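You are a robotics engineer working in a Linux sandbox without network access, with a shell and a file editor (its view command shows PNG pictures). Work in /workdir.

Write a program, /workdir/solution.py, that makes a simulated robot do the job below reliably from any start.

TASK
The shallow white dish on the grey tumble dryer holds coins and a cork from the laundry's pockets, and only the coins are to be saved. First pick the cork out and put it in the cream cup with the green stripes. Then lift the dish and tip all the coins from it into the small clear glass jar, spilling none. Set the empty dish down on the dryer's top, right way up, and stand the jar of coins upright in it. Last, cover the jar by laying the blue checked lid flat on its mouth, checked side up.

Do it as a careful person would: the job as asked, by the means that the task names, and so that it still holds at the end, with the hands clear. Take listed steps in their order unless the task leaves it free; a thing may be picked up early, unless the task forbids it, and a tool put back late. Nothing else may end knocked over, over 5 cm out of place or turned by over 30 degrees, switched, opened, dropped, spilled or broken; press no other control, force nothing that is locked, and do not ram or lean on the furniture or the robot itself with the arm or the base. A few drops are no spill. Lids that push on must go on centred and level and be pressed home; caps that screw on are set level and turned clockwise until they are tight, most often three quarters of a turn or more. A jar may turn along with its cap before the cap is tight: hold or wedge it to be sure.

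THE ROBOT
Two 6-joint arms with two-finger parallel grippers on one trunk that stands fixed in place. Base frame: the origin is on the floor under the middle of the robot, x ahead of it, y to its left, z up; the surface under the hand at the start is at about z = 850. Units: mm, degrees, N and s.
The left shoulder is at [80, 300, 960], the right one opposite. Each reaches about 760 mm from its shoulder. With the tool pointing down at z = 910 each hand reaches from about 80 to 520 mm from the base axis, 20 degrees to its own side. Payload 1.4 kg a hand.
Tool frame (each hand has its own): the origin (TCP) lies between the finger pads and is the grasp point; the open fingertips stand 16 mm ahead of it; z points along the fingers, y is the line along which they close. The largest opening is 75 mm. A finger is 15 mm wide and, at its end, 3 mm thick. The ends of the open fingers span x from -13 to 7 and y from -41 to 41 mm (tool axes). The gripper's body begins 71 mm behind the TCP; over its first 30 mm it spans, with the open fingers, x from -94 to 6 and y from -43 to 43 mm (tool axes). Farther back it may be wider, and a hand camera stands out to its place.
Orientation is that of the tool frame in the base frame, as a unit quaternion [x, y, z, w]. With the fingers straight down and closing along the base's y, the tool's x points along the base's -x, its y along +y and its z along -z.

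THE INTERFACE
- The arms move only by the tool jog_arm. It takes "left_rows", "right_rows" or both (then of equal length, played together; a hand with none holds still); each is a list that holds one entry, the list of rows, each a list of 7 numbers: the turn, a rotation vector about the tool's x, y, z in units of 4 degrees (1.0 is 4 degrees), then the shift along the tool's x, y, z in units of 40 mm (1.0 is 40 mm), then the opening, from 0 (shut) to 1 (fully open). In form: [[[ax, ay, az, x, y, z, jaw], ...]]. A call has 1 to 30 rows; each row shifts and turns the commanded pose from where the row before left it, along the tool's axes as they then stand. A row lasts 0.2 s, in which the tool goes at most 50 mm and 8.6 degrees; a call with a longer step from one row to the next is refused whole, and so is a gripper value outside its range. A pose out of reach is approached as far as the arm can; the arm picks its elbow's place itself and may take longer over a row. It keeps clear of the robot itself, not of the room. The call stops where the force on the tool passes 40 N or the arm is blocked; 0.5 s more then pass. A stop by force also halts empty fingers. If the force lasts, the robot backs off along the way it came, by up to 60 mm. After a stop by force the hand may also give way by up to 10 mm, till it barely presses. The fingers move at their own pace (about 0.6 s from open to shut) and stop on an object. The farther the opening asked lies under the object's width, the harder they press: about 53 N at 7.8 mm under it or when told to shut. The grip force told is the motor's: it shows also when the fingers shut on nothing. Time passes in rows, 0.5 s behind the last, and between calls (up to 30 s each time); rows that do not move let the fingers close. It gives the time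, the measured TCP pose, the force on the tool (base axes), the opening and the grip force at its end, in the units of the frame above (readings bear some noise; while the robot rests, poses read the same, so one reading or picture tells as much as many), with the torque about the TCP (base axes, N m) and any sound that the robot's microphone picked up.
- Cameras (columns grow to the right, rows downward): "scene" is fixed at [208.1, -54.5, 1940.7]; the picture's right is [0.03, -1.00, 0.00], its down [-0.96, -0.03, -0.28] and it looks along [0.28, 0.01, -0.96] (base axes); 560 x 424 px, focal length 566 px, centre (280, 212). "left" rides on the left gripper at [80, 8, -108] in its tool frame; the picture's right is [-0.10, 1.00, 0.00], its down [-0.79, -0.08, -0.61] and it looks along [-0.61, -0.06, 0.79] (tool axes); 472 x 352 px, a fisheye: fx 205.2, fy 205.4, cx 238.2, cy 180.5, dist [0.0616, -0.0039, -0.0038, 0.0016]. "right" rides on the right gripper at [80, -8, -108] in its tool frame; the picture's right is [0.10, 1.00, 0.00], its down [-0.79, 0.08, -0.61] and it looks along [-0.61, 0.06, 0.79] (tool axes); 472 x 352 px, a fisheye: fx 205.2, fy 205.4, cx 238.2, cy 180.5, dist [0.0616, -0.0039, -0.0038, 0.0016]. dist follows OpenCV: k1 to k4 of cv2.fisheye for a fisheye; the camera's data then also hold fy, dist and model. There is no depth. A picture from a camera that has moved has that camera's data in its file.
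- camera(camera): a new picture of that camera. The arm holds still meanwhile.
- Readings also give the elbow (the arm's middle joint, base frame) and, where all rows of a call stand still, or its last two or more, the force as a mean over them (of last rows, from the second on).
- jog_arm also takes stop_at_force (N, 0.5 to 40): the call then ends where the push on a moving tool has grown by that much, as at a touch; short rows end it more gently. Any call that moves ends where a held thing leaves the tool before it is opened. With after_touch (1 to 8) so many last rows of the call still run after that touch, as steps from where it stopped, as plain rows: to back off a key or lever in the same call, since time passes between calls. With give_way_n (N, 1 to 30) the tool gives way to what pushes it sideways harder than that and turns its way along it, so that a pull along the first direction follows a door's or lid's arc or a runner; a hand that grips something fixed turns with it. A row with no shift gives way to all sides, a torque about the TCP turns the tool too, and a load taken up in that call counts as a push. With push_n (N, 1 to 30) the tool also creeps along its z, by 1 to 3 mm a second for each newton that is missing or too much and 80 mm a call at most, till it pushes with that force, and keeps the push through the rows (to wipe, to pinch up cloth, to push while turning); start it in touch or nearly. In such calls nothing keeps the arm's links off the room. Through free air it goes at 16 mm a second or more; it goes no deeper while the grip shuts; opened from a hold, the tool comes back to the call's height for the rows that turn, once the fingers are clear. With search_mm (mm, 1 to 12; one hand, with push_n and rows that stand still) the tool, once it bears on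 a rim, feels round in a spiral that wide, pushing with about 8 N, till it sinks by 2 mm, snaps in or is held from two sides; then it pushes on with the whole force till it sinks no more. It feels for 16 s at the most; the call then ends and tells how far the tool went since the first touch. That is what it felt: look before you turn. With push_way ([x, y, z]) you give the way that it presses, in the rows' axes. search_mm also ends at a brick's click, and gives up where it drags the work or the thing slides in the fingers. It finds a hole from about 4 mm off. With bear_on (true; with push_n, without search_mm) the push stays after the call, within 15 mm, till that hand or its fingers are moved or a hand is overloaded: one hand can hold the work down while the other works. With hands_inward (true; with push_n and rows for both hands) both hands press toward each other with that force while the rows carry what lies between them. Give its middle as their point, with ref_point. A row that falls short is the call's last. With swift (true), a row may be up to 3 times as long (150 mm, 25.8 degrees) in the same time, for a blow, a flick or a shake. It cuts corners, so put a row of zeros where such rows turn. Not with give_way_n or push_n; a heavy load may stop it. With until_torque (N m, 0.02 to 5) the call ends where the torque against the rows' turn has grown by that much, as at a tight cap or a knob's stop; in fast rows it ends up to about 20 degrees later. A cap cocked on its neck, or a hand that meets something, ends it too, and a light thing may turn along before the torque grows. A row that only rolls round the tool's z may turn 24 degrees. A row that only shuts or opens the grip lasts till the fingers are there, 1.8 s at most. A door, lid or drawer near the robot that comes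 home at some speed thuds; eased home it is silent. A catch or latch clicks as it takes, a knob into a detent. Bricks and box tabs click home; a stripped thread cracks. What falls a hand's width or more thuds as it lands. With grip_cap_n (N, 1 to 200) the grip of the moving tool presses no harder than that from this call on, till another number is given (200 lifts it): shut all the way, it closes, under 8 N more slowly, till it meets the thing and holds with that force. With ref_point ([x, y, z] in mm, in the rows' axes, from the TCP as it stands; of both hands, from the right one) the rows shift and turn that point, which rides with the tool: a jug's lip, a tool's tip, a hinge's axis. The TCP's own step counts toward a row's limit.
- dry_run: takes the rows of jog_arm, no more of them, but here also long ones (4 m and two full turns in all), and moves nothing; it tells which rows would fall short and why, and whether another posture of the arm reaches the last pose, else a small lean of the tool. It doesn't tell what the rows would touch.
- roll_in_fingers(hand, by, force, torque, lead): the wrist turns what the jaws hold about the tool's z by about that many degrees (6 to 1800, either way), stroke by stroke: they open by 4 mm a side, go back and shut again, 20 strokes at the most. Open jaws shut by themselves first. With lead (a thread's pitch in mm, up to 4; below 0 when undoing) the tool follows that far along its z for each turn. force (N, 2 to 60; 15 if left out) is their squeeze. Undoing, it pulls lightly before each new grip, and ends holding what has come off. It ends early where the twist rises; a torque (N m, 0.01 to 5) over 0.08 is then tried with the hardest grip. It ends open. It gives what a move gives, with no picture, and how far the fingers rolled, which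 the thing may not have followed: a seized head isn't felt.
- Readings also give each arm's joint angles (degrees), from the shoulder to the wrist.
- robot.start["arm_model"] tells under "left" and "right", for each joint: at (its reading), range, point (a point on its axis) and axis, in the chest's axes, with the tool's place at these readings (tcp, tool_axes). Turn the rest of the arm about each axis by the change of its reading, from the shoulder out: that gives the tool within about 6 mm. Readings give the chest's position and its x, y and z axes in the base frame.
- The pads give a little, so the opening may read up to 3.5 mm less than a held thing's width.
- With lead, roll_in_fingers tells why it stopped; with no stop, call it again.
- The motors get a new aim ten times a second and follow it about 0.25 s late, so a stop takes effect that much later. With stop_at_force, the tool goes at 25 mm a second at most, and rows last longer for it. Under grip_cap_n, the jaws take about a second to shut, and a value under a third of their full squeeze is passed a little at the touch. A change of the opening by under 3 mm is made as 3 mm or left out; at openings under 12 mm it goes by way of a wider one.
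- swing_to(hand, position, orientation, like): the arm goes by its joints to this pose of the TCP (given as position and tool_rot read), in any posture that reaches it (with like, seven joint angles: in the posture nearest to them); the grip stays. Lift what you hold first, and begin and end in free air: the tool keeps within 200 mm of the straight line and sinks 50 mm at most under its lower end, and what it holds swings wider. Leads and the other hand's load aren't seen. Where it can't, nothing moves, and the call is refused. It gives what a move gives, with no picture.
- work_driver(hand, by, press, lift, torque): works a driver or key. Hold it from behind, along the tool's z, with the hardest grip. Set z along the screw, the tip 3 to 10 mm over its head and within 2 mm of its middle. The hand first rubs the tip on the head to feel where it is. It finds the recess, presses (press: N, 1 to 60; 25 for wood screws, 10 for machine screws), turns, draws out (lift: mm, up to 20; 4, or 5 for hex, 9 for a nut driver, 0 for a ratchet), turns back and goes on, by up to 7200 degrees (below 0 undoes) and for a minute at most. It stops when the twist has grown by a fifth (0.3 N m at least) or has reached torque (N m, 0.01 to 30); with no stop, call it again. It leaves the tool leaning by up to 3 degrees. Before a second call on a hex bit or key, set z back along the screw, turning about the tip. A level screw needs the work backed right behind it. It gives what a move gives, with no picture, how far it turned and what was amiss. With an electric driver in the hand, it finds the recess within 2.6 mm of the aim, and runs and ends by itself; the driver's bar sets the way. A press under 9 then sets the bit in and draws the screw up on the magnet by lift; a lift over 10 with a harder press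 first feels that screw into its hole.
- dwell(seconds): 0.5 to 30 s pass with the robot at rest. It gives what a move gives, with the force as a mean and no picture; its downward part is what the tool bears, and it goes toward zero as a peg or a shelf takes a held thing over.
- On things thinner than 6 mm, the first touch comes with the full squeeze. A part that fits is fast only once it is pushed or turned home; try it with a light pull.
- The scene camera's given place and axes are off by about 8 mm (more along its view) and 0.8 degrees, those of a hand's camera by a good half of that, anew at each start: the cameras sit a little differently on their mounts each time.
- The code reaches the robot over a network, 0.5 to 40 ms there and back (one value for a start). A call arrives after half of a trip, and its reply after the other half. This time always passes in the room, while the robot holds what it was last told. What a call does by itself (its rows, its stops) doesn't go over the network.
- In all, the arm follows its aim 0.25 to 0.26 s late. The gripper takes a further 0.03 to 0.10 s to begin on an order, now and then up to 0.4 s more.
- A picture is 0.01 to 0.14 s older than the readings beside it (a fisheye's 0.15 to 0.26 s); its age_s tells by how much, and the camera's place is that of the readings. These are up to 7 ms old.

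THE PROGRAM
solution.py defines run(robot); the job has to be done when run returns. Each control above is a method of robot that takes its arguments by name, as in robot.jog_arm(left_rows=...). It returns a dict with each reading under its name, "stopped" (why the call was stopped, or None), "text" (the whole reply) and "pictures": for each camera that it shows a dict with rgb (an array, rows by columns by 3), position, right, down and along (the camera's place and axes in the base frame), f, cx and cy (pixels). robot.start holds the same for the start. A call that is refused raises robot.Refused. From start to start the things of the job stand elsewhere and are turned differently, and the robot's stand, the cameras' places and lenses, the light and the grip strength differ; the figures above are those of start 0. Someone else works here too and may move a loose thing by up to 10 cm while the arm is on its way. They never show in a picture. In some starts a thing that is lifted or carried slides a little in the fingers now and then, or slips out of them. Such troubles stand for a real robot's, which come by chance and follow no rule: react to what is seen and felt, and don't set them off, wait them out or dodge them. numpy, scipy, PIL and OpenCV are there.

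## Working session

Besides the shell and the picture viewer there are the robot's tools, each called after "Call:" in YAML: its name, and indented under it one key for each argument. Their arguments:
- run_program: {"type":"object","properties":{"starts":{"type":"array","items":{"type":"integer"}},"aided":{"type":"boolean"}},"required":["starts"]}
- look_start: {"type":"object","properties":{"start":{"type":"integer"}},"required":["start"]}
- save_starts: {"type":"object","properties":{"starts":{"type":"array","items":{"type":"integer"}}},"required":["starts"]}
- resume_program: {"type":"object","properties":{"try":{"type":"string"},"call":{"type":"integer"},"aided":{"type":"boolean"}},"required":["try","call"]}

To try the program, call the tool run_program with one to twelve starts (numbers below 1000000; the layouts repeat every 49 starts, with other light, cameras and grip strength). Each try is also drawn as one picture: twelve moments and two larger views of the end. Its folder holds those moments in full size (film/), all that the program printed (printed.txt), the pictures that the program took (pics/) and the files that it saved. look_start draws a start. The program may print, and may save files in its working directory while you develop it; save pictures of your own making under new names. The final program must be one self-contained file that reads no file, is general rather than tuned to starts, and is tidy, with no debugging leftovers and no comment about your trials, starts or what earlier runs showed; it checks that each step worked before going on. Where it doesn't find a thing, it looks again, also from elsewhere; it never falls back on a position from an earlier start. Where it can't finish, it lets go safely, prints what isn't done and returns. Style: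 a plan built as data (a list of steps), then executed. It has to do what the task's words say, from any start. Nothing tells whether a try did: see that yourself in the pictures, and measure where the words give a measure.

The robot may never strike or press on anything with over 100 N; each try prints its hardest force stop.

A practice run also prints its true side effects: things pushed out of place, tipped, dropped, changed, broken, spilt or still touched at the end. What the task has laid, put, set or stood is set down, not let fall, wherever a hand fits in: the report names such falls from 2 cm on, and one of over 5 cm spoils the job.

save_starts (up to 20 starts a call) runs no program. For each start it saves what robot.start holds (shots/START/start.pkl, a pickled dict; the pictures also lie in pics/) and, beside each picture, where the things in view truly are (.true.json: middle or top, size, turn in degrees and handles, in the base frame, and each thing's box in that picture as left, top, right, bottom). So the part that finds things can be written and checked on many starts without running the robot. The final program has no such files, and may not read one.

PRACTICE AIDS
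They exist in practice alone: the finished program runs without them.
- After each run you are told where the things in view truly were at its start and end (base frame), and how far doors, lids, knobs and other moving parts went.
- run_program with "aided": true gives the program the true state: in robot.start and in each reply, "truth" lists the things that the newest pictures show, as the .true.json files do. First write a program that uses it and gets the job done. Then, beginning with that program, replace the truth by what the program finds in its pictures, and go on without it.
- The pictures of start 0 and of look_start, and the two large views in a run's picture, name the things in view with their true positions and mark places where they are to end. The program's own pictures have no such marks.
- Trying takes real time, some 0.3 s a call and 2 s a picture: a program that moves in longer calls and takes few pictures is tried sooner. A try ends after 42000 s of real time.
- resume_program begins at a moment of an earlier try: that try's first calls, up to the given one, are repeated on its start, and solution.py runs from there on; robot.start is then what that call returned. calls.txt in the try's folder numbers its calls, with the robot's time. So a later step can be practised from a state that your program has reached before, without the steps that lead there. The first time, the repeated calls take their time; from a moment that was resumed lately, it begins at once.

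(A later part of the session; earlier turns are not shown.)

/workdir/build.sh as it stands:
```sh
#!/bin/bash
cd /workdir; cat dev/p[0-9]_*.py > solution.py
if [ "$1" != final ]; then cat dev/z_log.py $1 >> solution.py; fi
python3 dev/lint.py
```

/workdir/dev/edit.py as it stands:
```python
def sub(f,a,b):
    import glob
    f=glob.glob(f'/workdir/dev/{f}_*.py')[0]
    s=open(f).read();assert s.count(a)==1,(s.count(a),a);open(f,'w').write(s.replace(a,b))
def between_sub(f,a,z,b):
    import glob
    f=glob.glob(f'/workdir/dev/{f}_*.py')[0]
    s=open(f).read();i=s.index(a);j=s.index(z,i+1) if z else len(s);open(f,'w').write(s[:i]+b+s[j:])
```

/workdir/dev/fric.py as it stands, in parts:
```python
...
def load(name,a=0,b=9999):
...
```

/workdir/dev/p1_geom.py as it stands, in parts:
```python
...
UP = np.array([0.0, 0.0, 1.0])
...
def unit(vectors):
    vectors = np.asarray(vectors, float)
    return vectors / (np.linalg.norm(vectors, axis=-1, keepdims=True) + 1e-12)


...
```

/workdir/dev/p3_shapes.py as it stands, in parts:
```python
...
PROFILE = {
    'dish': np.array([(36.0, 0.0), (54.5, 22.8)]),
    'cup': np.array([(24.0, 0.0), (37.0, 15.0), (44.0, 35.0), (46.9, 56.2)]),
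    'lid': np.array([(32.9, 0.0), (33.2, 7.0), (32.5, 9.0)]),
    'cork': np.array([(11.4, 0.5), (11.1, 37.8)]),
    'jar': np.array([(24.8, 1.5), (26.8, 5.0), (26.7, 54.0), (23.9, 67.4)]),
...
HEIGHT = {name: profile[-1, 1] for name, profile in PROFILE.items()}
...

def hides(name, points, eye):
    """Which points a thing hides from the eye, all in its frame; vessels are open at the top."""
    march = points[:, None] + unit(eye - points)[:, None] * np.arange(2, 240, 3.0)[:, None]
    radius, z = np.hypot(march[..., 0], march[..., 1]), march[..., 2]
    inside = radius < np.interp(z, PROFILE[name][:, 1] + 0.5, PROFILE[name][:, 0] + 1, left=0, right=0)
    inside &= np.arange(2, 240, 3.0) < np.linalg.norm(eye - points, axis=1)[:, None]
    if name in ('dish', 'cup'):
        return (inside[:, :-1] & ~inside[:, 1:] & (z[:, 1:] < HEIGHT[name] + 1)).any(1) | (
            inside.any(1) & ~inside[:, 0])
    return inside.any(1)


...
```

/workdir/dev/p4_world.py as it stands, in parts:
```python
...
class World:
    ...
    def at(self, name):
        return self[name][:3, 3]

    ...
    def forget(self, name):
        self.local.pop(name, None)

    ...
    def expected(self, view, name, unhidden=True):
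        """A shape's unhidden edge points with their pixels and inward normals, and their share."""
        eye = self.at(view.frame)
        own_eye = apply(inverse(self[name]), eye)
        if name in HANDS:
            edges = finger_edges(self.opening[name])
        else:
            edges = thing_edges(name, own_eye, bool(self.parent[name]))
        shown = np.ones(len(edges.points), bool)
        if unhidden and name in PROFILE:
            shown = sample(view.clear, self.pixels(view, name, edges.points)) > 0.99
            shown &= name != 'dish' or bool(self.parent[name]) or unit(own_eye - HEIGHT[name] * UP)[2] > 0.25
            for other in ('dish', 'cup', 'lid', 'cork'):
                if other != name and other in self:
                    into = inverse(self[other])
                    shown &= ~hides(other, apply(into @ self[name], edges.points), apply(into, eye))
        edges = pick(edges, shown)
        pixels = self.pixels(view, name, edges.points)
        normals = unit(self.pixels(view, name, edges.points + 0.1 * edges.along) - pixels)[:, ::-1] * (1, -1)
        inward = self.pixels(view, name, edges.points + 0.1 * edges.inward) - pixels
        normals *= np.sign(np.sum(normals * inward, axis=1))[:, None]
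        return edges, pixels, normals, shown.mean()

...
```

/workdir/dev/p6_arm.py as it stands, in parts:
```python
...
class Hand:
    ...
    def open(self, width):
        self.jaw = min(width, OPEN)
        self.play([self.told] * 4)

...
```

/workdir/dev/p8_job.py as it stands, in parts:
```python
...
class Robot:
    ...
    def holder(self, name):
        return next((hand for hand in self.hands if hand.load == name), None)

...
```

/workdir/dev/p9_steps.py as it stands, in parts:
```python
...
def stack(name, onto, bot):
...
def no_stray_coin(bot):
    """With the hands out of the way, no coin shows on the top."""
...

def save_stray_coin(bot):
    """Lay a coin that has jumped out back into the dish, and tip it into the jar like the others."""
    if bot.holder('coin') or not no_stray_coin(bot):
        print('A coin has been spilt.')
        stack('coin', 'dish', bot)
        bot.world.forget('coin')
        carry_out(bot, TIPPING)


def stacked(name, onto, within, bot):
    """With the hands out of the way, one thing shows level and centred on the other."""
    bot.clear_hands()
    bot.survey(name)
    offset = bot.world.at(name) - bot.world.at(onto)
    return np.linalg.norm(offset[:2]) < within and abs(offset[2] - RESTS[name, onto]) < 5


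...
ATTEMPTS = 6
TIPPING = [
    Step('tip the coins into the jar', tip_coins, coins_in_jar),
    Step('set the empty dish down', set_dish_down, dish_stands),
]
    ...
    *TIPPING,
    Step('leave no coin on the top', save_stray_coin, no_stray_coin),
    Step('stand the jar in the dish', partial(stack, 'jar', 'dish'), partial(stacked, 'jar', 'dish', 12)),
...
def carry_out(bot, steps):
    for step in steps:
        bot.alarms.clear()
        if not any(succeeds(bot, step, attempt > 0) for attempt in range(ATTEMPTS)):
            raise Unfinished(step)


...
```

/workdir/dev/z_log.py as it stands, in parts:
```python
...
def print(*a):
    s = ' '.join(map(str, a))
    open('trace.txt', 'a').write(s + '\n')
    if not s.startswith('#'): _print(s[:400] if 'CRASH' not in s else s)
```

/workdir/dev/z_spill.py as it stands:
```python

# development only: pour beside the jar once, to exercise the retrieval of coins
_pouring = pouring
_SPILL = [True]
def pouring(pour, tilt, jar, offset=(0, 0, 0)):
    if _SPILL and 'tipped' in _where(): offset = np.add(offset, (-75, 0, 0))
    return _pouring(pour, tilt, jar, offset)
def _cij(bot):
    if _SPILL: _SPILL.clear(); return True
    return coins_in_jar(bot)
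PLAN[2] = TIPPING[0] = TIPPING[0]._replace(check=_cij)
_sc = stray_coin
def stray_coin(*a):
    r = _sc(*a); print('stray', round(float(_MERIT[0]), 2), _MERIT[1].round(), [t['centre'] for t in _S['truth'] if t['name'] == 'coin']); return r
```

View /tmp/m.png

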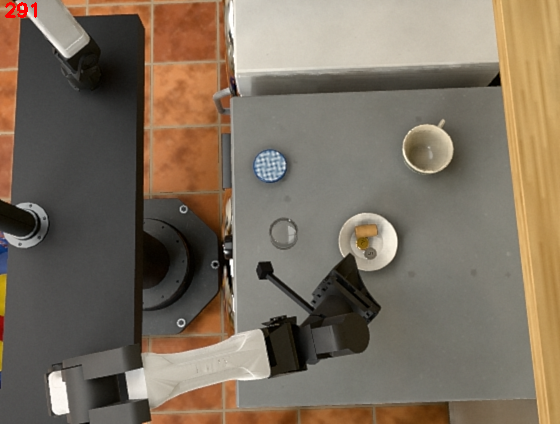

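Call:
run_program:
  starts: [74,77]
  aided: true

```text
start 74: the program ran to its end; ended at 514 s after 427 calls; force stops 0; side effects: none; picture: runs/032_start74/film.png
truly, at the start (base frame, mm): cork middle [643.0, -202.0, 878.0], turned -90.0 degrees; rinsed cider cup middle [765.0, 64.0, 879.0], turned 30.0 degrees; trinket dish middle [631.0, -220.0, 862.0], turned -90.0 degrees; yoghurt jar middle [448.0, -46.0, 884.0], turned -101.0 degrees; coin middle [625.0, -234.0, 863.0], turned -170.0 degrees; coin middle [647.0, -236.0, 861.0], turned -51.0 degrees; tumble dryer top top [635.0, -50.0, 850.0], turned -90.0 degrees; spare jam lid middle [581.0, 105.0, 855.0], turned -113.0 degrees; tumble dryer start button middle [344.0, -305.0, 760.0], slid to -0.0 (shut 0.0, open 2.0); washing machine start button middle [354.0, 345.0, 760.0], slid to -0.0 (shut 0.0, open 2.0); tumble dryer power button middle [344.0, -200.0, 760.0], slid to -0.0 (shut 0.0, open 2.0); tumble dryer water tank middle [418.0, 138.0, 768.0], slid to 0.0 (shut 0.0, open 200.0); washing machine power button middle [354.0, 450.0, 760.0], slid to -0.0 (shut 0.0, open 2.0); tumble dryer program dial middle [336.0, -45.0, 776.0], turned to 0.0 degrees (shut 0.0, open 315.0); washing machine program dial middle [346.0, 605.0, 776.0], turned to 0.0 degrees (shut 0.0, open 315.0); guest towel middle [620.0, 600.0, 861.0], its own corners [[404.0, 726.0, 853.0], [405.0, 718.0, 859.0], [402.0, 713.0, 864.0], [420.0, 720.0, 870.0]], 26% lying open
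truly, at the end (base frame, mm): cork middle [768.0, 59.0, 874.0], turned -92.0 degrees; rinsed cider cup middle [765.0, 64.0, 879.0], turned 30.0 degrees; trinket dish middle [451.0, 92.0, 862.0], turned -57.0 degrees; yoghurt jar middle [450.0, 92.0, 892.0], turned -88.0 degrees; coin middle [437.0, -3.0, 851.0], turned 125.0 degrees; coin middle [454.0, 88.0, 863.0], turned 163.0 degrees; coin middle [457.0, 86.0, 865.0], turned -150.0 degrees; tumble dryer top top [635.0, -50.0, 850.0], turned -90.0 degrees; spare jam lid middle [451.0, 92.0, 931.0], turned -121.0 degrees; washing machine program dial middle [346.0, 605.0, 776.0], turned to 0.0 degrees (shut 0.0, open 315.0); tumble dryer start button middle [344.0, -305.0, 760.0], slid to -0.0 (shut 0.0, open 2.0); guest towel middle [620.0, 600.0, 861.0], its own corners [[404.0, 726.0, 853.0], [405.0, 718.0, 859.0], [402.0, 713.0, 864.0], [420.0, 720.0, 870.0]], 26% lying open; tumble dryer water tank middle [418.0, 138.0, 768.0], slid to 0.0 (shut 0.0, open 200.0)
truly, parts that move: tumble dryer start button slides from 0 (shut) to 2 (open) mm: -0 at the start, -0 to -0 on the way, -0 at the end; washing machine start button slides from 0 (shut) to 2 (open) mm: -0 at the start, -0 to -0 on the way, -0 at the end; tumble dryer power button slides from 0 (shut) to 2 (open) mm: -0 at the start, -0 to -0 on the way, -0 at the end; tumble dryer water tank slides from 0 (shut) to 200 (open) mm: 0 at the start, 0 to 0 on the way, 0 at the end; washing machine power button slides from 0 (shut) to 2 (open) mm: -0 at the start, -0 to -0 on the way, -0 at the end; tumble dryer program dial turns from 0 (shut) to 315 (open) degrees: 0 at the start, 0 to 0 on the way, 0 at the end; washing machine program dial turns from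 0 (shut) to 315 (open) degrees: 0 at the start, 0 to 0 on the way, 0 at the end; washing machine soap drawer slides from 0 (shut) to 200 (open) mm: 0 at the start, 0 to 0 on the way, 0 at the end
stray 1.19 [400.  -6. 850.] [[437.0, -3.0, 851.0], [412.0, 20.0, 853.0], [407.0, 6.0, 851.0]]
A coin has been spilt.
stray 0.51 [426.  -4. 850.] [[437.0, -3.0, 851.0], [450.0, -52.0, 855.0], [453.0, -54.0, 857.0]]
All steps are done.

start 77: the program ran to its end; ended at 542 s after 447 calls; force stops 1, the hardest at 40 N; side effects: none; picture: runs/032_start77/film.png
truly, at the start (base frame, mm): cork middle [677.0, -202.0, 878.0], turned -90.0 degrees; rinsed cider cup middle [759.0, -83.0, 879.0], turned 73.0 degrees; trinket dish middle [665.0, -220.0, 862.0], turned -90.0 degrees; yoghurt jar middle [492.0, -44.0, 884.0], turned -72.0 degrees; coin middle [659.0, -234.0, 863.0], turned -170.0 degrees; coin middle [681.0, -236.0, 861.0], turned -51.0 degrees; tumble dryer top top [585.0, -50.0, 850.0], turned -90.0 degrees; spare jam lid middle [692.0, 84.0, 855.0], turned 127.0 degrees; washing machine start button middle [304.0, 345.0, 760.0], slid to -0.0 (shut 0.0, open 2.0); tumble dryer water tank middle [368.0, 138.0, 768.0], slid to 0.0 (shut 0.0, open 200.0); washing machine power button middle [304.0, 450.0, 760.0], slid to -0.0 (shut 0.0, open 2.0); tumble dryer program dial middle [286.0, -45.0, 776.0], turned to 0.0 degrees (shut 0.0, open 315.0); washing machine program dial middle [296.0, 605.0, 776.0], turned to 0.0 degrees (shut 0.0, open 315.0); guest towel middle [570.0, 600.0, 861.0], its own corners [[354.0, 726.0, 853.0], [355.0, 718.0, 859.0], [352.0, 713.0, 864.0], [370.0, 720.0, 870.0]], 26% lying open
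truly, at the end (base frame, mm): cork middle [762.0, -93.0, 874.0], turned -101.0 degrees; rinsed cider cup middle [759.0, -83.0, 879.0], turned 73.0 degrees; trinket dish middle [397.0, 70.0, 862.0], turned -53.0 degrees; yoghurt jar middle [493.0, -45.0, 884.0], turned -71.0 degrees; coin middle [496.0, -37.0, 855.0], turned -150.0 degrees; coin middle [455.0, 21.0, 851.0], turned -68.0 degrees; coin middle [408.0, 62.0, 859.0], turned 78.0 degrees; tumble dryer top top [585.0, -50.0, 850.0], turned -90.0 degrees; spare jam lid middle [692.0, 84.0, 855.0], turned 127.0 degrees
truly, parts that move: washing machine start button slides from 0 (shut) to 2 (open) mm: -0 at the start, -0 to -0 on the way, -0 at the end; tumble dryer water tank slides from 0 (shut) to 200 (open) mm: 0 at the start, 0 to 0 on the way, 0 at the end; washing machine power button slides from 0 (shut) to 2 (open) mm: -0 at the start, -0 to -0 on the way, -0 at the end; tumble dryer program dial turns from 0 (shut) to 315 (open) degrees: 0 at the start, 0 to 0 on the way, 0 at the end; washing machine program dial turns from 0 (shut) to 315 (open) degrees: 0 at the start, 0 to 0 on the way, 0 at the end; tumble dryer start button slides from 0 (shut) to 2 (open) mm: -0 at the start, -0 to -0 on the way, -0 at the end; tumble dryer power button slides from 0 (shut) to 2 (open) mm: -0 at the start, -0 to -0 on the way, -0 at the end; washing machine soap drawer slides from 0 (shut) to 200 (open) mm: 0 at the start, 0 to 0 on the way, 0 at the end
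stray 2.0 [543.  67. 850.] [[549.0, 58.0, 851.0], [461.0, 20.0, 851.0], [403.0, -43.0, 851.0]]
A coin has been spilt.
stray 1.98 [398. -34. 850.] [[496.0, -37.0, 855.0], [461.0, 20.0, 851.0], [403.0, -43.0, 851.0]]
The check failed: leave no coin on the top.
stray 1.99 [398. -34. 850.] [[496.0, -37.0, 855.0], [461.0, 20.0, 851.0], [403.0, -43.0, 851.0]]
A coin has been spilt.
  !! #361 succeeds>save_stray_coin>stack>stand>put_down>move ['stopped in row 14 (left hand): the force on the tool passed its limit at 40 N (the readings are from after the stop); the commanded pose is now the measured one']
  !! setback #361 succeeds>save_stray_coin>stack>stand>put_down>move: ('the coin slipped out of the fingers',)
Setback: the coin slipped out of the fingers.
stray 0.77 [451.  30. 850.] [[496.0, -37.0, 855.0], [461.0, 20.0, 851.0], [408.0, 62.0, 859.0]]
A coin has been spilt.
  !! setback #380 succeeds>save_stray_coin>stack>take>pick_up>home_in: ('the coin is not where it was',)
Setback: the coin is not where it was.
stray 0.81 [451.  31. 850.] [[496.0, -37.0, 855.0], [461.0, 20.0, 851.0], [408.0, 62.0, 859.0]]
A coin has been spilt.
  !! setback #396 succeeds>save_stray_coin>stack>take>pick_up>home_in: ('the coin is not where it was',)
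Setback: the coin is not where it was.
stray 0.76 [451.  27. 850.] [[496.0, -37.0, 855.0], [461.0, 20.0, 851.0], [408.0, 62.0, 859.0]]
A coin has been spilt.
  !! setback #425 succeeds>save_stray_coin>stack>stand>set_aside: ('there is no free spot for the coin',)
Setback: there is no free spot for the coin.
A coin has been spilt.
  !! setback #429 succeeds>save_stray_coin>stack>stand>set_aside: ('there is no free spot for the coin',)
Setback: there is no free spot for the coin.
  !! setback #432 let_go>clear_hands>set_aside: ('there is no free spot for the coin',)
Setback while letting go: there is no free spot for the coin.
Not done: leave no coin on the top; stand the jar in the dish; lay the lid on the jar.
```

```bash
cd /workdir && cat > /tmp/s.py <<'EOF'
exec(open('/workdir/dev/base.py').read())
st,L=pickle.load(open('runs/032_start77/log.pkl','rb'))
for e in L:
    if e['kind']=='look' and 'coin' in e['loads'] and e['n']>330:
        h=e['after']['local']['coin'];print(e['n'],e['where'][-25:],h[:3,3].round(),h[:3,2].round(2),[(x[0],round(x[2],2)) for x in e['seen'] if x[1]=='coin'])
EOF
python3 /tmp/s.py; cat dev/t_scene.py
```

```text
349 y_coin>stack>take>pick_up [10.  0. 11.] [-0.47 -0.   -0.88] [(0, 1.0)]
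353 coin>stack>stand>put_down [ 9. -0. 11.] [-0.48 -0.01 -0.88] [(0, 1.0)]
354 stand>put_down>take_stock [ 9. -0. 11.] [-0.48 -0.01 -0.88] []
357 ck>stand>put_down>home_in [ 9. -0. 11.] [-0.49 -0.01 -0.87] [(0, 0.9)]
360 coin>stack>stand>put_down [ 8.  0. 16.] [-0.21  0.01 -0.98] [(0, 0.77)]
425 y_coin>stack>take>pick_up [15.  1.  7.] [-0.87 -0.04 -0.5 ] [(0, 1.0)]
429 n>stack>survey>take_stock [15.  1.  7.] [-0.87 -0.04 -0.5 ] []
exec(open('/workdir/dev/base.py').read())
import os,multiprocessing as mp
cv2.setNumThreads(0)
class Fake:
    def __init__(s,d): s.start=d
    def camera(s,camera): return s.start
def one(s):
    d=pickle.load(open(f'shots/{s}/start.pkl','rb'));TT=json.load(open(f'shots/{s}/pics/000_scene.true.json'))['things'];T=truth(TT)
    bot=Robot(Fake(d));v=bot.take_stock('scene');W=bot.world
    E={n:(W.at(n)-T[n]) for n in PROFILE if n in W and n in T};off=np.median(list(E.values()),0)
    bad={n:int(np.linalg.norm(e-off)) for n,e in E.items() if np.linalg.norm(e-off)>5}
    bad.update({n:'phantom' for n in PROFILE if n in W and n not in T})
    W2=W.copy()
    for n in T:
        if n not in W or n in bad: W2.put(n,pose(at=T[n]+off),standing(3))
    for n in T:
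        if n not in W:
            sh=W2.expected(v,n)[3]
            if sh>.55:
                f,seen=W2.fitted([(v,n)],search=False);bad[n]=f'MISS sh{sh:.2f} sup{f.borne_out(seen,n):.2f} col{looks_right(f,v,n):.2f}'
    c=np.array([x for x in TT if 'top' in x][0]['top'][:2]);r=np.int32(bot.top-c-off[:2]).ravel()
    if r[0]<-295 or r[1]<-310 or r[3]>310 or r[0]>-240: bad['top']=r.tolist()
    pickle.dump((W2.__dict__,v.clear,bot.top),open(f'shots/{s}/world.pkl','wb'))
    return s,bad
S=list(map(int,sys.argv[1:])) or sorted(map(int,os.listdir('shots')))
with mp.Pool(2) as p:
    for s,bad in p.imap(one,S):
        if bad: print(s,bad,flush=True)
```

```bash
cd /workdir && python3 - <<'EOF'
exec(open('dev/edit.py').read())
sub('p4','''            shown &= name != 'dish' or bool(self.parent[name]) or unit(own_eye - HEIGHT[name] * UP)[2] > 0.25
''','''            shown &= traceable(name, own_eye, bool(self.parent[name]))
''')
sub('p3','''def hides(''','''def traceable(name, eye, held):
    """Whether those edges can be relied on: not a coin's between the fingers, nor a rim's seen edge on."""
    if held:
        return name != 'coin'
    return name != 'dish' or unit(eye - HEIGHT[name] * UP)[2] > 0.25


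def hides(''')
between_sub('p9','''def save_stray_coin(''','''def stacked(''','''def save_stray_coins(bot):
    """Lay any coins that have jumped out back into the dish, and tip them into the jar like the others."""
    for _ in range(ATTEMPTS):
        if not bot.holder('coin') and no_stray_coin(bot):
            break
        print('A coin has been spilt.')
        stack('coin', 'dish', bot)
        bot.world.forget('coin')
    if 'coin' in bot.handled:
        carry_out(bot, TIPPING)


''')
sub('p9',"top', save_stray_coin,","top', save_stray_coins,")
s=open('dev/t_scene.py').read()
s=s.replace("    return s,bad","    stray_coin(W2,v,bot.top)\n    if _MERIT[0]>.5: bad['stray']=(round(float(_MERIT[0]),2),np.int32(_MERIT[1][:2]-off[:2]).tolist(),{n:int(np.linalg.norm(_MERIT[1]-W2.at(n))) for n in PROFILE if n in W2},'top',c.tolist())\n    return s,bad")
open('dev/t_scene.py','w').write(s)
EOF
./build.sh dev/z_spill.py; OMP_NUM_THREADS=1 python3 dev/t_scene.py
```

```text
10 {'stray': (0.54, [405, -264], {'dish': 176, 'cup': 486, 'lid': 366, 'cork': 197, 'jar': 230}, 'top', [635.0, -50.0])}
11 {'stray': (0.61, [393, 273], {'dish': 450, 'cup': 268, 'lid': 107, 'cork': 434, 'jar': 235}, 'top', [635.0, 0.0])}
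12 {'cup': 5, 'stray': (0.54, [570, 262], {'dish': 170, 'cup': 191, 'lid': 175, 'cork': 148, 'jar': 226}, 'top', [585.0, 200.0])}
14 {'stray': (0.68, [389, -276], {'dish': 86, 'cup': 393, 'lid': 479, 'cork': 106, 'jar': 269}, 'top', [635.0, -50.0])}
27 {'stray': (0.54, [491, 272], {'dish': 367, 'cup': 348, 'lid': 124, 'cork': 356, 'jar': 151}, 'top', [585.0, 100.0])}
59 {'stray': (0.89, [494, -323], {'dish': 172, 'cup': 484, 'lid': 426, 'cork': 193, 'jar': 288}, 'top', [635.0, -50.0])}
60 {'cork': 'MISS sh1.00 sup1.00 col0.12'}
61 {'stray': (0.69, [522, 248], {'dish': 139, 'cup': 238, 'lid': 152, 'cork': 120, 'jar': 173}, 'top', [585.0, 200.0])}
64 {'stray': (0.6, [526, -324], {'dish': 118, 'cup': 268, 'lid': 408, 'cork': 141, 'jar': 299}, 'top', [635.0, -50.0])}
66 {'stray': (0.62, [449, -257], {'dish': 77, 'cup': 374, 'lid': 465, 'cork': 97, 'jar': 244}, 'top', [635.0, -50.0])}
67 {'stray': (0.52, [497, 249], {'dish': 423, 'cup': 386, 'lid': 53, 'cork': 407, 'jar': 306}, 'top', [585.0, 0.0])}
69 {'stray': (0.55, [510, 271], {'dish': 448, 'cup': 305, 'lid': 116, 'cork': 432, 'jar': 200}, 'top', [585.0, 0.0])}
75 {'stray': (0.58, [482, 268], {'dish': 479, 'cup': 515, 'lid': 181, 'cork': 468, 'jar': 336}, 'top', [585.0, 0.0])}
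113 {'stray': (0.62, [651, -207], {'dish': 69, 'cup': 127, 'lid': 333, 'cork': 56, 'jar': 265}, 'top', [635.0, -50.0])}
114 {'stray': (0.65, [404, 269], {'dish': 504, 'cup': 422, 'lid': 362, 'cork': 494, 'jar': 314}, 'top', [585.0, 0.0])}
119 {'lid': 5}
125 {'stray': (0.53, [493, 261], {'dish': 357, 'cup': 341, 'lid': 121, 'cork': 345, 'jar': 140}, 'top', [585.0, 100.0])}
127 {'stray': (0.56, [484, -265], {'dish': 72, 'cup': 352, 'lid': 299, 'cork': 86, 'jar': 250}, 'top', [585.0, -100.0])}
```

```bash
cd /workdir && cat build.sh && wc -l dev/p*.py && cat dev/p0_head.py dev/p1_geom.py dev/p2_view.py dev/p3_shapes.py
```

```text
#!/bin/bash
cd /workdir; cat dev/p[0-9]_*.py > solution.py
if [ "$1" != final ]; then cat dev/z_log.py $1 >> solution.py; fi
python3 dev/lint.py
    6 dev/p0_head.py
   88 dev/p1_geom.py
   79 dev/p2_view.py
  114 dev/p3_shapes.py
  245 dev/p4_world.py
  182 dev/p5_search.py
  206 dev/p6_arm.py
  281 dev/p7_plan.py
  351 dev/p8_job.py
  253 dev/p9_steps.py
   28 dev/pics.py
   17 dev/pour.py
 1850 total
"""Put the cork in the cup, tip the coins into the jar, stand the jar in the dish and lay the lid on it.

The things are found by fitting their outlines to the pictures. One estimate holds their poses together
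with those of the hands and cameras, so every look also corrects for how far the soft arms are off.
PLAN lists the steps; each is carried out, checked by sight, and tried again after a setback.
"""
import itertools
import math
from collections import Counter, namedtuple
from functools import lru_cache, partial

import cv2
import numpy as np
from scipy import ndimage
from scipy.spatial.transform import Rotation

TOP = 850.0
TOP_DEPTH = 550.0
HANDS = ('left', 'right')
OPEN = 75.0
UP = np.array([0.0, 0.0, 1.0])


# ---------------------------------------------------------------- poses

def turn(vector):
    """Rotation matrix of a rotation vector in degrees."""
    return cv2.Rodrigues(np.radians(np.asarray(vector, float)))[0]


def turn_vector(matrix):
    return Rotation.from_matrix(matrix).as_rotvec(degrees=True)


def pose(axes=np.eye(3), at=(0, 0, 0)):
    result = np.eye(4)
    result[:3, :3], result[:3, 3] = axes, at
    return result


def inverse(frame):
    return pose(frame[:3, :3].T, -frame[:3, :3].T @ frame[:3, 3])


def apply(frame, points):
    return np.asarray(points, float) @ frame[:3, :3].T + frame[:3, 3]


def shifted(frame, by):
    return pose(frame[:3, :3], frame[:3, 3] + by)


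def unit(vectors):
    vectors = np.asarray(vectors, float)
    return vectors / (np.linalg.norm(vectors, axis=-1, keepdims=True) + 1e-12)


def level(yaw):
    """The level unit vector with this heading."""
    return np.array([np.cos(np.radians(yaw)), np.sin(np.radians(yaw)), 0.0])


def heading(vector):
    return np.degrees(np.arctan2(vector[1], vector[0]))


def lean(frame):
    """Angle between a frame's z axis and the vertical."""
    return np.degrees(np.arccos(np.clip(frame[2, 2], -1, 1)))


def aim(yaw, pitch, roll=0.0):
    """Tool axes with the fingers pitched below the level; at no roll the camera hangs beneath."""
    return turn([0, 0, yaw]) @ turn([0, 90 + pitch, 0]) @ turn([0, 0, roll])


def gap(a, b):
    """Distance and angle between two poses."""
    cosine = (np.sum(a[:3, :3] * b[:3, :3]) - 1) / 2
    return np.linalg.norm(a[:3, 3] - b[:3, 3]), np.degrees(np.arccos(np.clip(cosine, -1, 1)))


def between(a, b, mm, degrees):
    """Evenly spaced poses after a up to b, no step longer than told."""
    distance, angle = gap(a, b)
    count = int(max(1, np.ceil(distance / mm), np.ceil(angle / degrees)))
    spin, shift = turn_vector(a[:3, :3].T @ b[:3, :3]), b[:3, 3] - a[:3, 3]
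    return [pose(a[:3, :3] @ turn(spin * k / count), a[:3, 3] + shift * k / count)
            for k in range(1, count + 1)]


def circle(radius, z, count=48):
    angle = np.arange(count) * 2 * np.pi / count
    return np.c_[radius * np.cos(angle), radius * np.sin(angle), np.full(count, float(z))]


# ---------------------------------------------------------------- pictures

TINTS = {'light': (0.3, 0.45, 0.25), 'either': (0.3, 0.45, 0.25), 'metal': (0.1, 0.25, 0.65),
         'dark': (-0.3, -0.45, -0.25), 'glass': (-0.3, -0.45, -0.25),
         'blue': (-1.2, 0.0, 0.8), 'brown': (0.8, 0.0, -1.0), 'green': (-1.0, 1.0, -0.5)}
WHITE = 1.25                # times as bright as the top; glass dims such a ground all over, others in a band


class View:
    """One picture, white-balanced, with its lens."""

    def __init__(self, frame, picture):
        self.frame = frame
        self.focal = np.array([picture['f'], picture.get('fy', picture['f'])])
        self.centre = np.array([picture['cx'], picture['cy']]) - 0.5
        self.bend = picture['dist'] if picture.get('model') == 'fisheye' else None
        rgb = np.asarray(picture['rgb'], np.float32)
        rows, columns = np.indices(rgb.shape[:2])
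        self.clear = np.zeros(rgb.shape[:2], bool)
        self.clear[3:-3, 3:-3] = True
        if self.bend is not None:
            self.clear &= np.hypot(columns - self.centre[0], rows - self.centre[1]) < 1.13 * self.focal[0]
        grey = self.clear & (rgb.min(2) > 60) & (rgb.min(2) > 0.7 * rgb.max(2)) & (rgb.max(2) < 175)
        self.rgb = rgb / np.median(rgb[grey if grey.sum() > 500 else self.clear], axis=0).clip(20)
        self.tints = {}

    def project(self, points):
        """Pixels of points given in the camera's frame."""
        across, depth = points[..., :2], points[..., 2:]
        if self.bend is None:
            return self.centre + self.focal * across / np.maximum(depth, 1.0)
        radius = np.linalg.norm(across, axis=-1, keepdims=True) + 1e-9
        angle = np.minimum(np.arctan2(radius, depth), 1.7)
        bent = angle * np.polyval([*self.bend[::-1], 1.0], angle ** 2)
        return self.centre + self.focal * across * bent / radius

    def tint(self, name):
        if name not in self.tints:
            self.tints[name] = cv2.GaussianBlur(self.rgb @ np.float32(TINTS[name]), (0, 0), 0.7)
        return self.tints[name]

    def response(self, tint, pixels, inward):
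        """How much more of a tint there is inside these edge points than outside."""
        image, along = self.tint(tint), inward[..., ::-1] * [1.3, -1.3]

        def strip(offset):
            middle = pixels + offset * inward
            return sum(sample(image, middle + k * along) for k in (-1, 0, 1)) / 3

        step = strip(1.0) - strip(-1.0)
        if tint == 'glass':
            band = strip(1.0) - np.minimum(strip(4.0), strip(8.0)) + 0.02
            return np.where(strip(-2.0) < -WHITE, step, np.minimum(step, band))
        return np.abs(step) if tint in ('either', 'metal') else step

    def blank_room(self):
        """Mark all large brown areas: the floor, and the shelf that may hang in front of the top."""
        brown = cv2.GaussianBlur(0.7 * self.rgb[..., 0] - self.rgb[..., 2], (0, 0), 1.5) > 0
        labels = ndimage.label(ndimage.binary_opening(brown, iterations=3))[0]
        large = (labels > 0) & (np.bincount(labels.ravel())[labels] > 3500)
        self.clear &= ~ndimage.binary_dilation(large, iterations=2)

    def blank(self, corners):
        """Mark a convex block, given in the camera's frame, as being in the way."""
        cover = np.zeros(self.clear.shape, np.uint8)
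        hull = cv2.convexHull(np.int32(np.clip(self.project(corners), -2000, 2000)))
        cv2.polylines(cv2.fillConvexPoly(cover, hull, 1), [hull], True, 1, 5)
        self.clear &= cover == 0


def sample(image, pixels):
    """Bilinear values of an image at an array of pixels, 0 outside."""
    if not pixels.size:
        return np.zeros(pixels.shape[:-1] + image.shape[2:])
    flat = np.float32(pixels).reshape(len(pixels), -1, 2)
    values = cv2.remap(np.float32(image), flat, None, cv2.INTER_LINEAR)
    return values.reshape(pixels.shape[:-1] + image.shape[2:])


# ---------------------------------------------------------------- shapes

# Each thing is a solid of revolution: (radius, height) from its foot to its top.
PROFILE = {
    'dish': np.array([(36.0, 0.0), (54.5, 22.8)]),
    'cup': np.array([(24.0, 0.0), (37.0, 15.0), (44.0, 35.0), (46.9, 56.2)]),
    'lid': np.array([(32.9, 0.0), (33.2, 7.0), (32.5, 9.0)]),
    'cork': np.array([(11.4, 0.5), (11.1, 37.8)]),
    'jar': np.array([(24.8, 1.5), (26.8, 5.0), (26.7, 54.0), (23.9, 67.4)]),
    'coin': np.array([(12.0, 0.0), (12.0, 2.0)]),
}
RADIUS = {name: profile[:, 0].max() for name, profile in PROFILE.items()}
HEIGHT = {name: profile[-1, 1] for name, profile in PROFILE.items()}
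FLOOR = 8.0                 # of the dish, above its foot
COIN_AREA = 441.0
# How high one thing's foot is over another's when it rests in or on it.
RESTS = {('cork', 'dish'): FLOOR, ('coin', 'dish'): FLOOR, ('jar', 'dish'): FLOOR,
         ('cork', 'cup'): 5.0, ('lid', 'jar'): 68.0}
DISH_SKIN = np.array([(33.3, 0.0), (54.4, 22.5), (53.1, 24.0)])
CUP_STRIPE = np.array([(44.3, 42.4), (45.5, 50.8)])

# Points on an edge, its direction there, the way to its inner side, and that side's tint.
Edges = namedtuple('Edges', 'points along inward tint')


def join(*parts):
    return Edges(*(np.concatenate(field) for field in zip(*parts)))


def pick(edges, keep):
    return Edges(*(field[keep] for field in edges))


def ring(radius, z, tint, count=48, inward=None):
    points, outward = circle(radius, z, count), circle(1, 0, count)
    inward = -outward if inward is None else np.tile(inward, (count, 1))
    return Edges(points, np.cross(UP, outward), inward, np.full(count, tint))


def outline(profile, eye, tint, count=56):
    """The silhouette of a solid of revolution seen from a point in its own frame."""
    points = np.vstack([circle(radius, z) for radius, z in profile])
    middle = points.mean(0)
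    sight = unit(middle - eye)
    across = np.linalg.svd(sight[None])[2][1:]
    flat = (points - eye) @ across.T / np.maximum((points - eye) @ sight, 1.0)[:, None]
    loop = cv2.convexHull(np.float32(flat * 1000), returnPoints=False)[:, 0]
    loop = np.r_[loop, loop[0]]
    run = np.r_[0, np.cumsum(np.linalg.norm(np.diff(flat[loop], axis=0), axis=1))]
    marks = (np.arange(count) + 0.5) * run[-1] / count
    found = np.stack([np.interp(marks, run, axis) for axis in points[loop].T], 1)
    along = unit(np.diff(points[loop], axis=0))[np.searchsorted(run, marks) - 1]
    return Edges(found, along, unit(middle - found), np.full(count, tint))


def finger_edges(opening):
    """The outlines of both fingers as their own hand's camera sees them, in the tool frame."""
    back = np.array([(7, 1.8, 14), (7, 4.3, 2), (7, 6.2, -10), (7, 9.6, -20), (7, 14.8, -32), (7, 19.7, -44)])
    pad = np.array([(-8, 0.1, 13), (-28, 1.1, -8), (-48, 2.9, -28)])
    parts = []
    for side, (corners, way, count) in itertools.product((-1, 1), ((back, -1, 4), (pad, 1, 7))):
        corners = (corners + (0, opening / 2, 0)) * (1, side, 1)
        for a, b in zip(corners, corners[1:]):
            share = (np.arange(count)[:, None] + 0.5) / count
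            parts.append(Edges(a + share * (b - a), np.tile(unit(b - a), (count, 1)),
                               np.tile([0.0, side * way, 0.0], (count, 1)), np.full(count, 'dark')))
    return join(*parts)


def thing_edges(name, eye, held):
    """The edges by which a thing is known, as seen from a point in its own frame."""
    if name == 'dish':
        return outline(DISH_SKIN, eye, 'either', 64) if held else ring(*PROFILE[name][-1], 'light', 64)
    if name == 'cup':
        stripe = join(ring(*CUP_STRIPE[0], 'green', inward=UP), ring(*CUP_STRIPE[1], 'green', inward=-UP))
        facing = np.sum(unit(stripe.points * (1, 1, 0) - 6 * UP) * unit(eye - stripe.points), axis=1)
        return join(ring(*PROFILE[name][-1], 'light'), pick(stripe, facing > 0.3))
    if name == 'coin':
        return ring(*PROFILE[name][-1], 'metal', 40)
    if name == 'jar':
        return outline(PROFILE[name], eye, 'glass', 72)
    return outline(PROFILE[name], eye, 'blue' if name == 'lid' else 'brown')


def traceable(name, eye, held):
    """Whether those edges can be relied on: not a coin's between the fingers, nor a rim's seen edge on."""
    if held:
        return name != 'coin'
    return name != 'dish' or unit(eye - HEIGHT[name] * UP)[2] > 0.25


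def hides(name, points, eye):
    """Which points a thing hides from the eye, all in its frame; vessels are open at the top."""
    march = points[:, None] + unit(eye - points)[:, None] * np.arange(2, 240, 3.0)[:, None]
    radius, z = np.hypot(march[..., 0], march[..., 1]), march[..., 2]
    inside = radius < np.interp(z, PROFILE[name][:, 1] + 0.5, PROFILE[name][:, 0] + 1, left=0, right=0)
    inside &= np.arange(2, 240, 3.0) < np.linalg.norm(eye - points, axis=1)[:, None]
    if name in ('dish', 'cup'):
        return (inside[:, :-1] & ~inside[:, 1:] & (z[:, 1:] < HEIGHT[name] + 1)).any(1) | (
            inside.any(1) & ~inside[:, 0])
    return inside.any(1)


def gripper_blocks(opening):
    """Convex blocks that enclose the gripper, as corner points in the tool frame."""
    sections = [(17, -7, 2.5), (-12, -32, 7), (-42, -66, 20), (-72, -100, 26)]
    blocks = [np.array(list(itertools.product((-96, 6), (-46, 46), (-58, -100))), float),
              np.vstack([circle(32, z, 10) + (-44, 0, 0) for z in (-100, -135)])]
    for side, pair in itertools.product((-1, 1), zip(sections, sections[1:])):
        blocks.append(np.array([(x, side * (opening / 2 + y), z)
                                for z, far, thick in pair for x in (far, 7) for y in (0, thick)]))
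    return blocks
```

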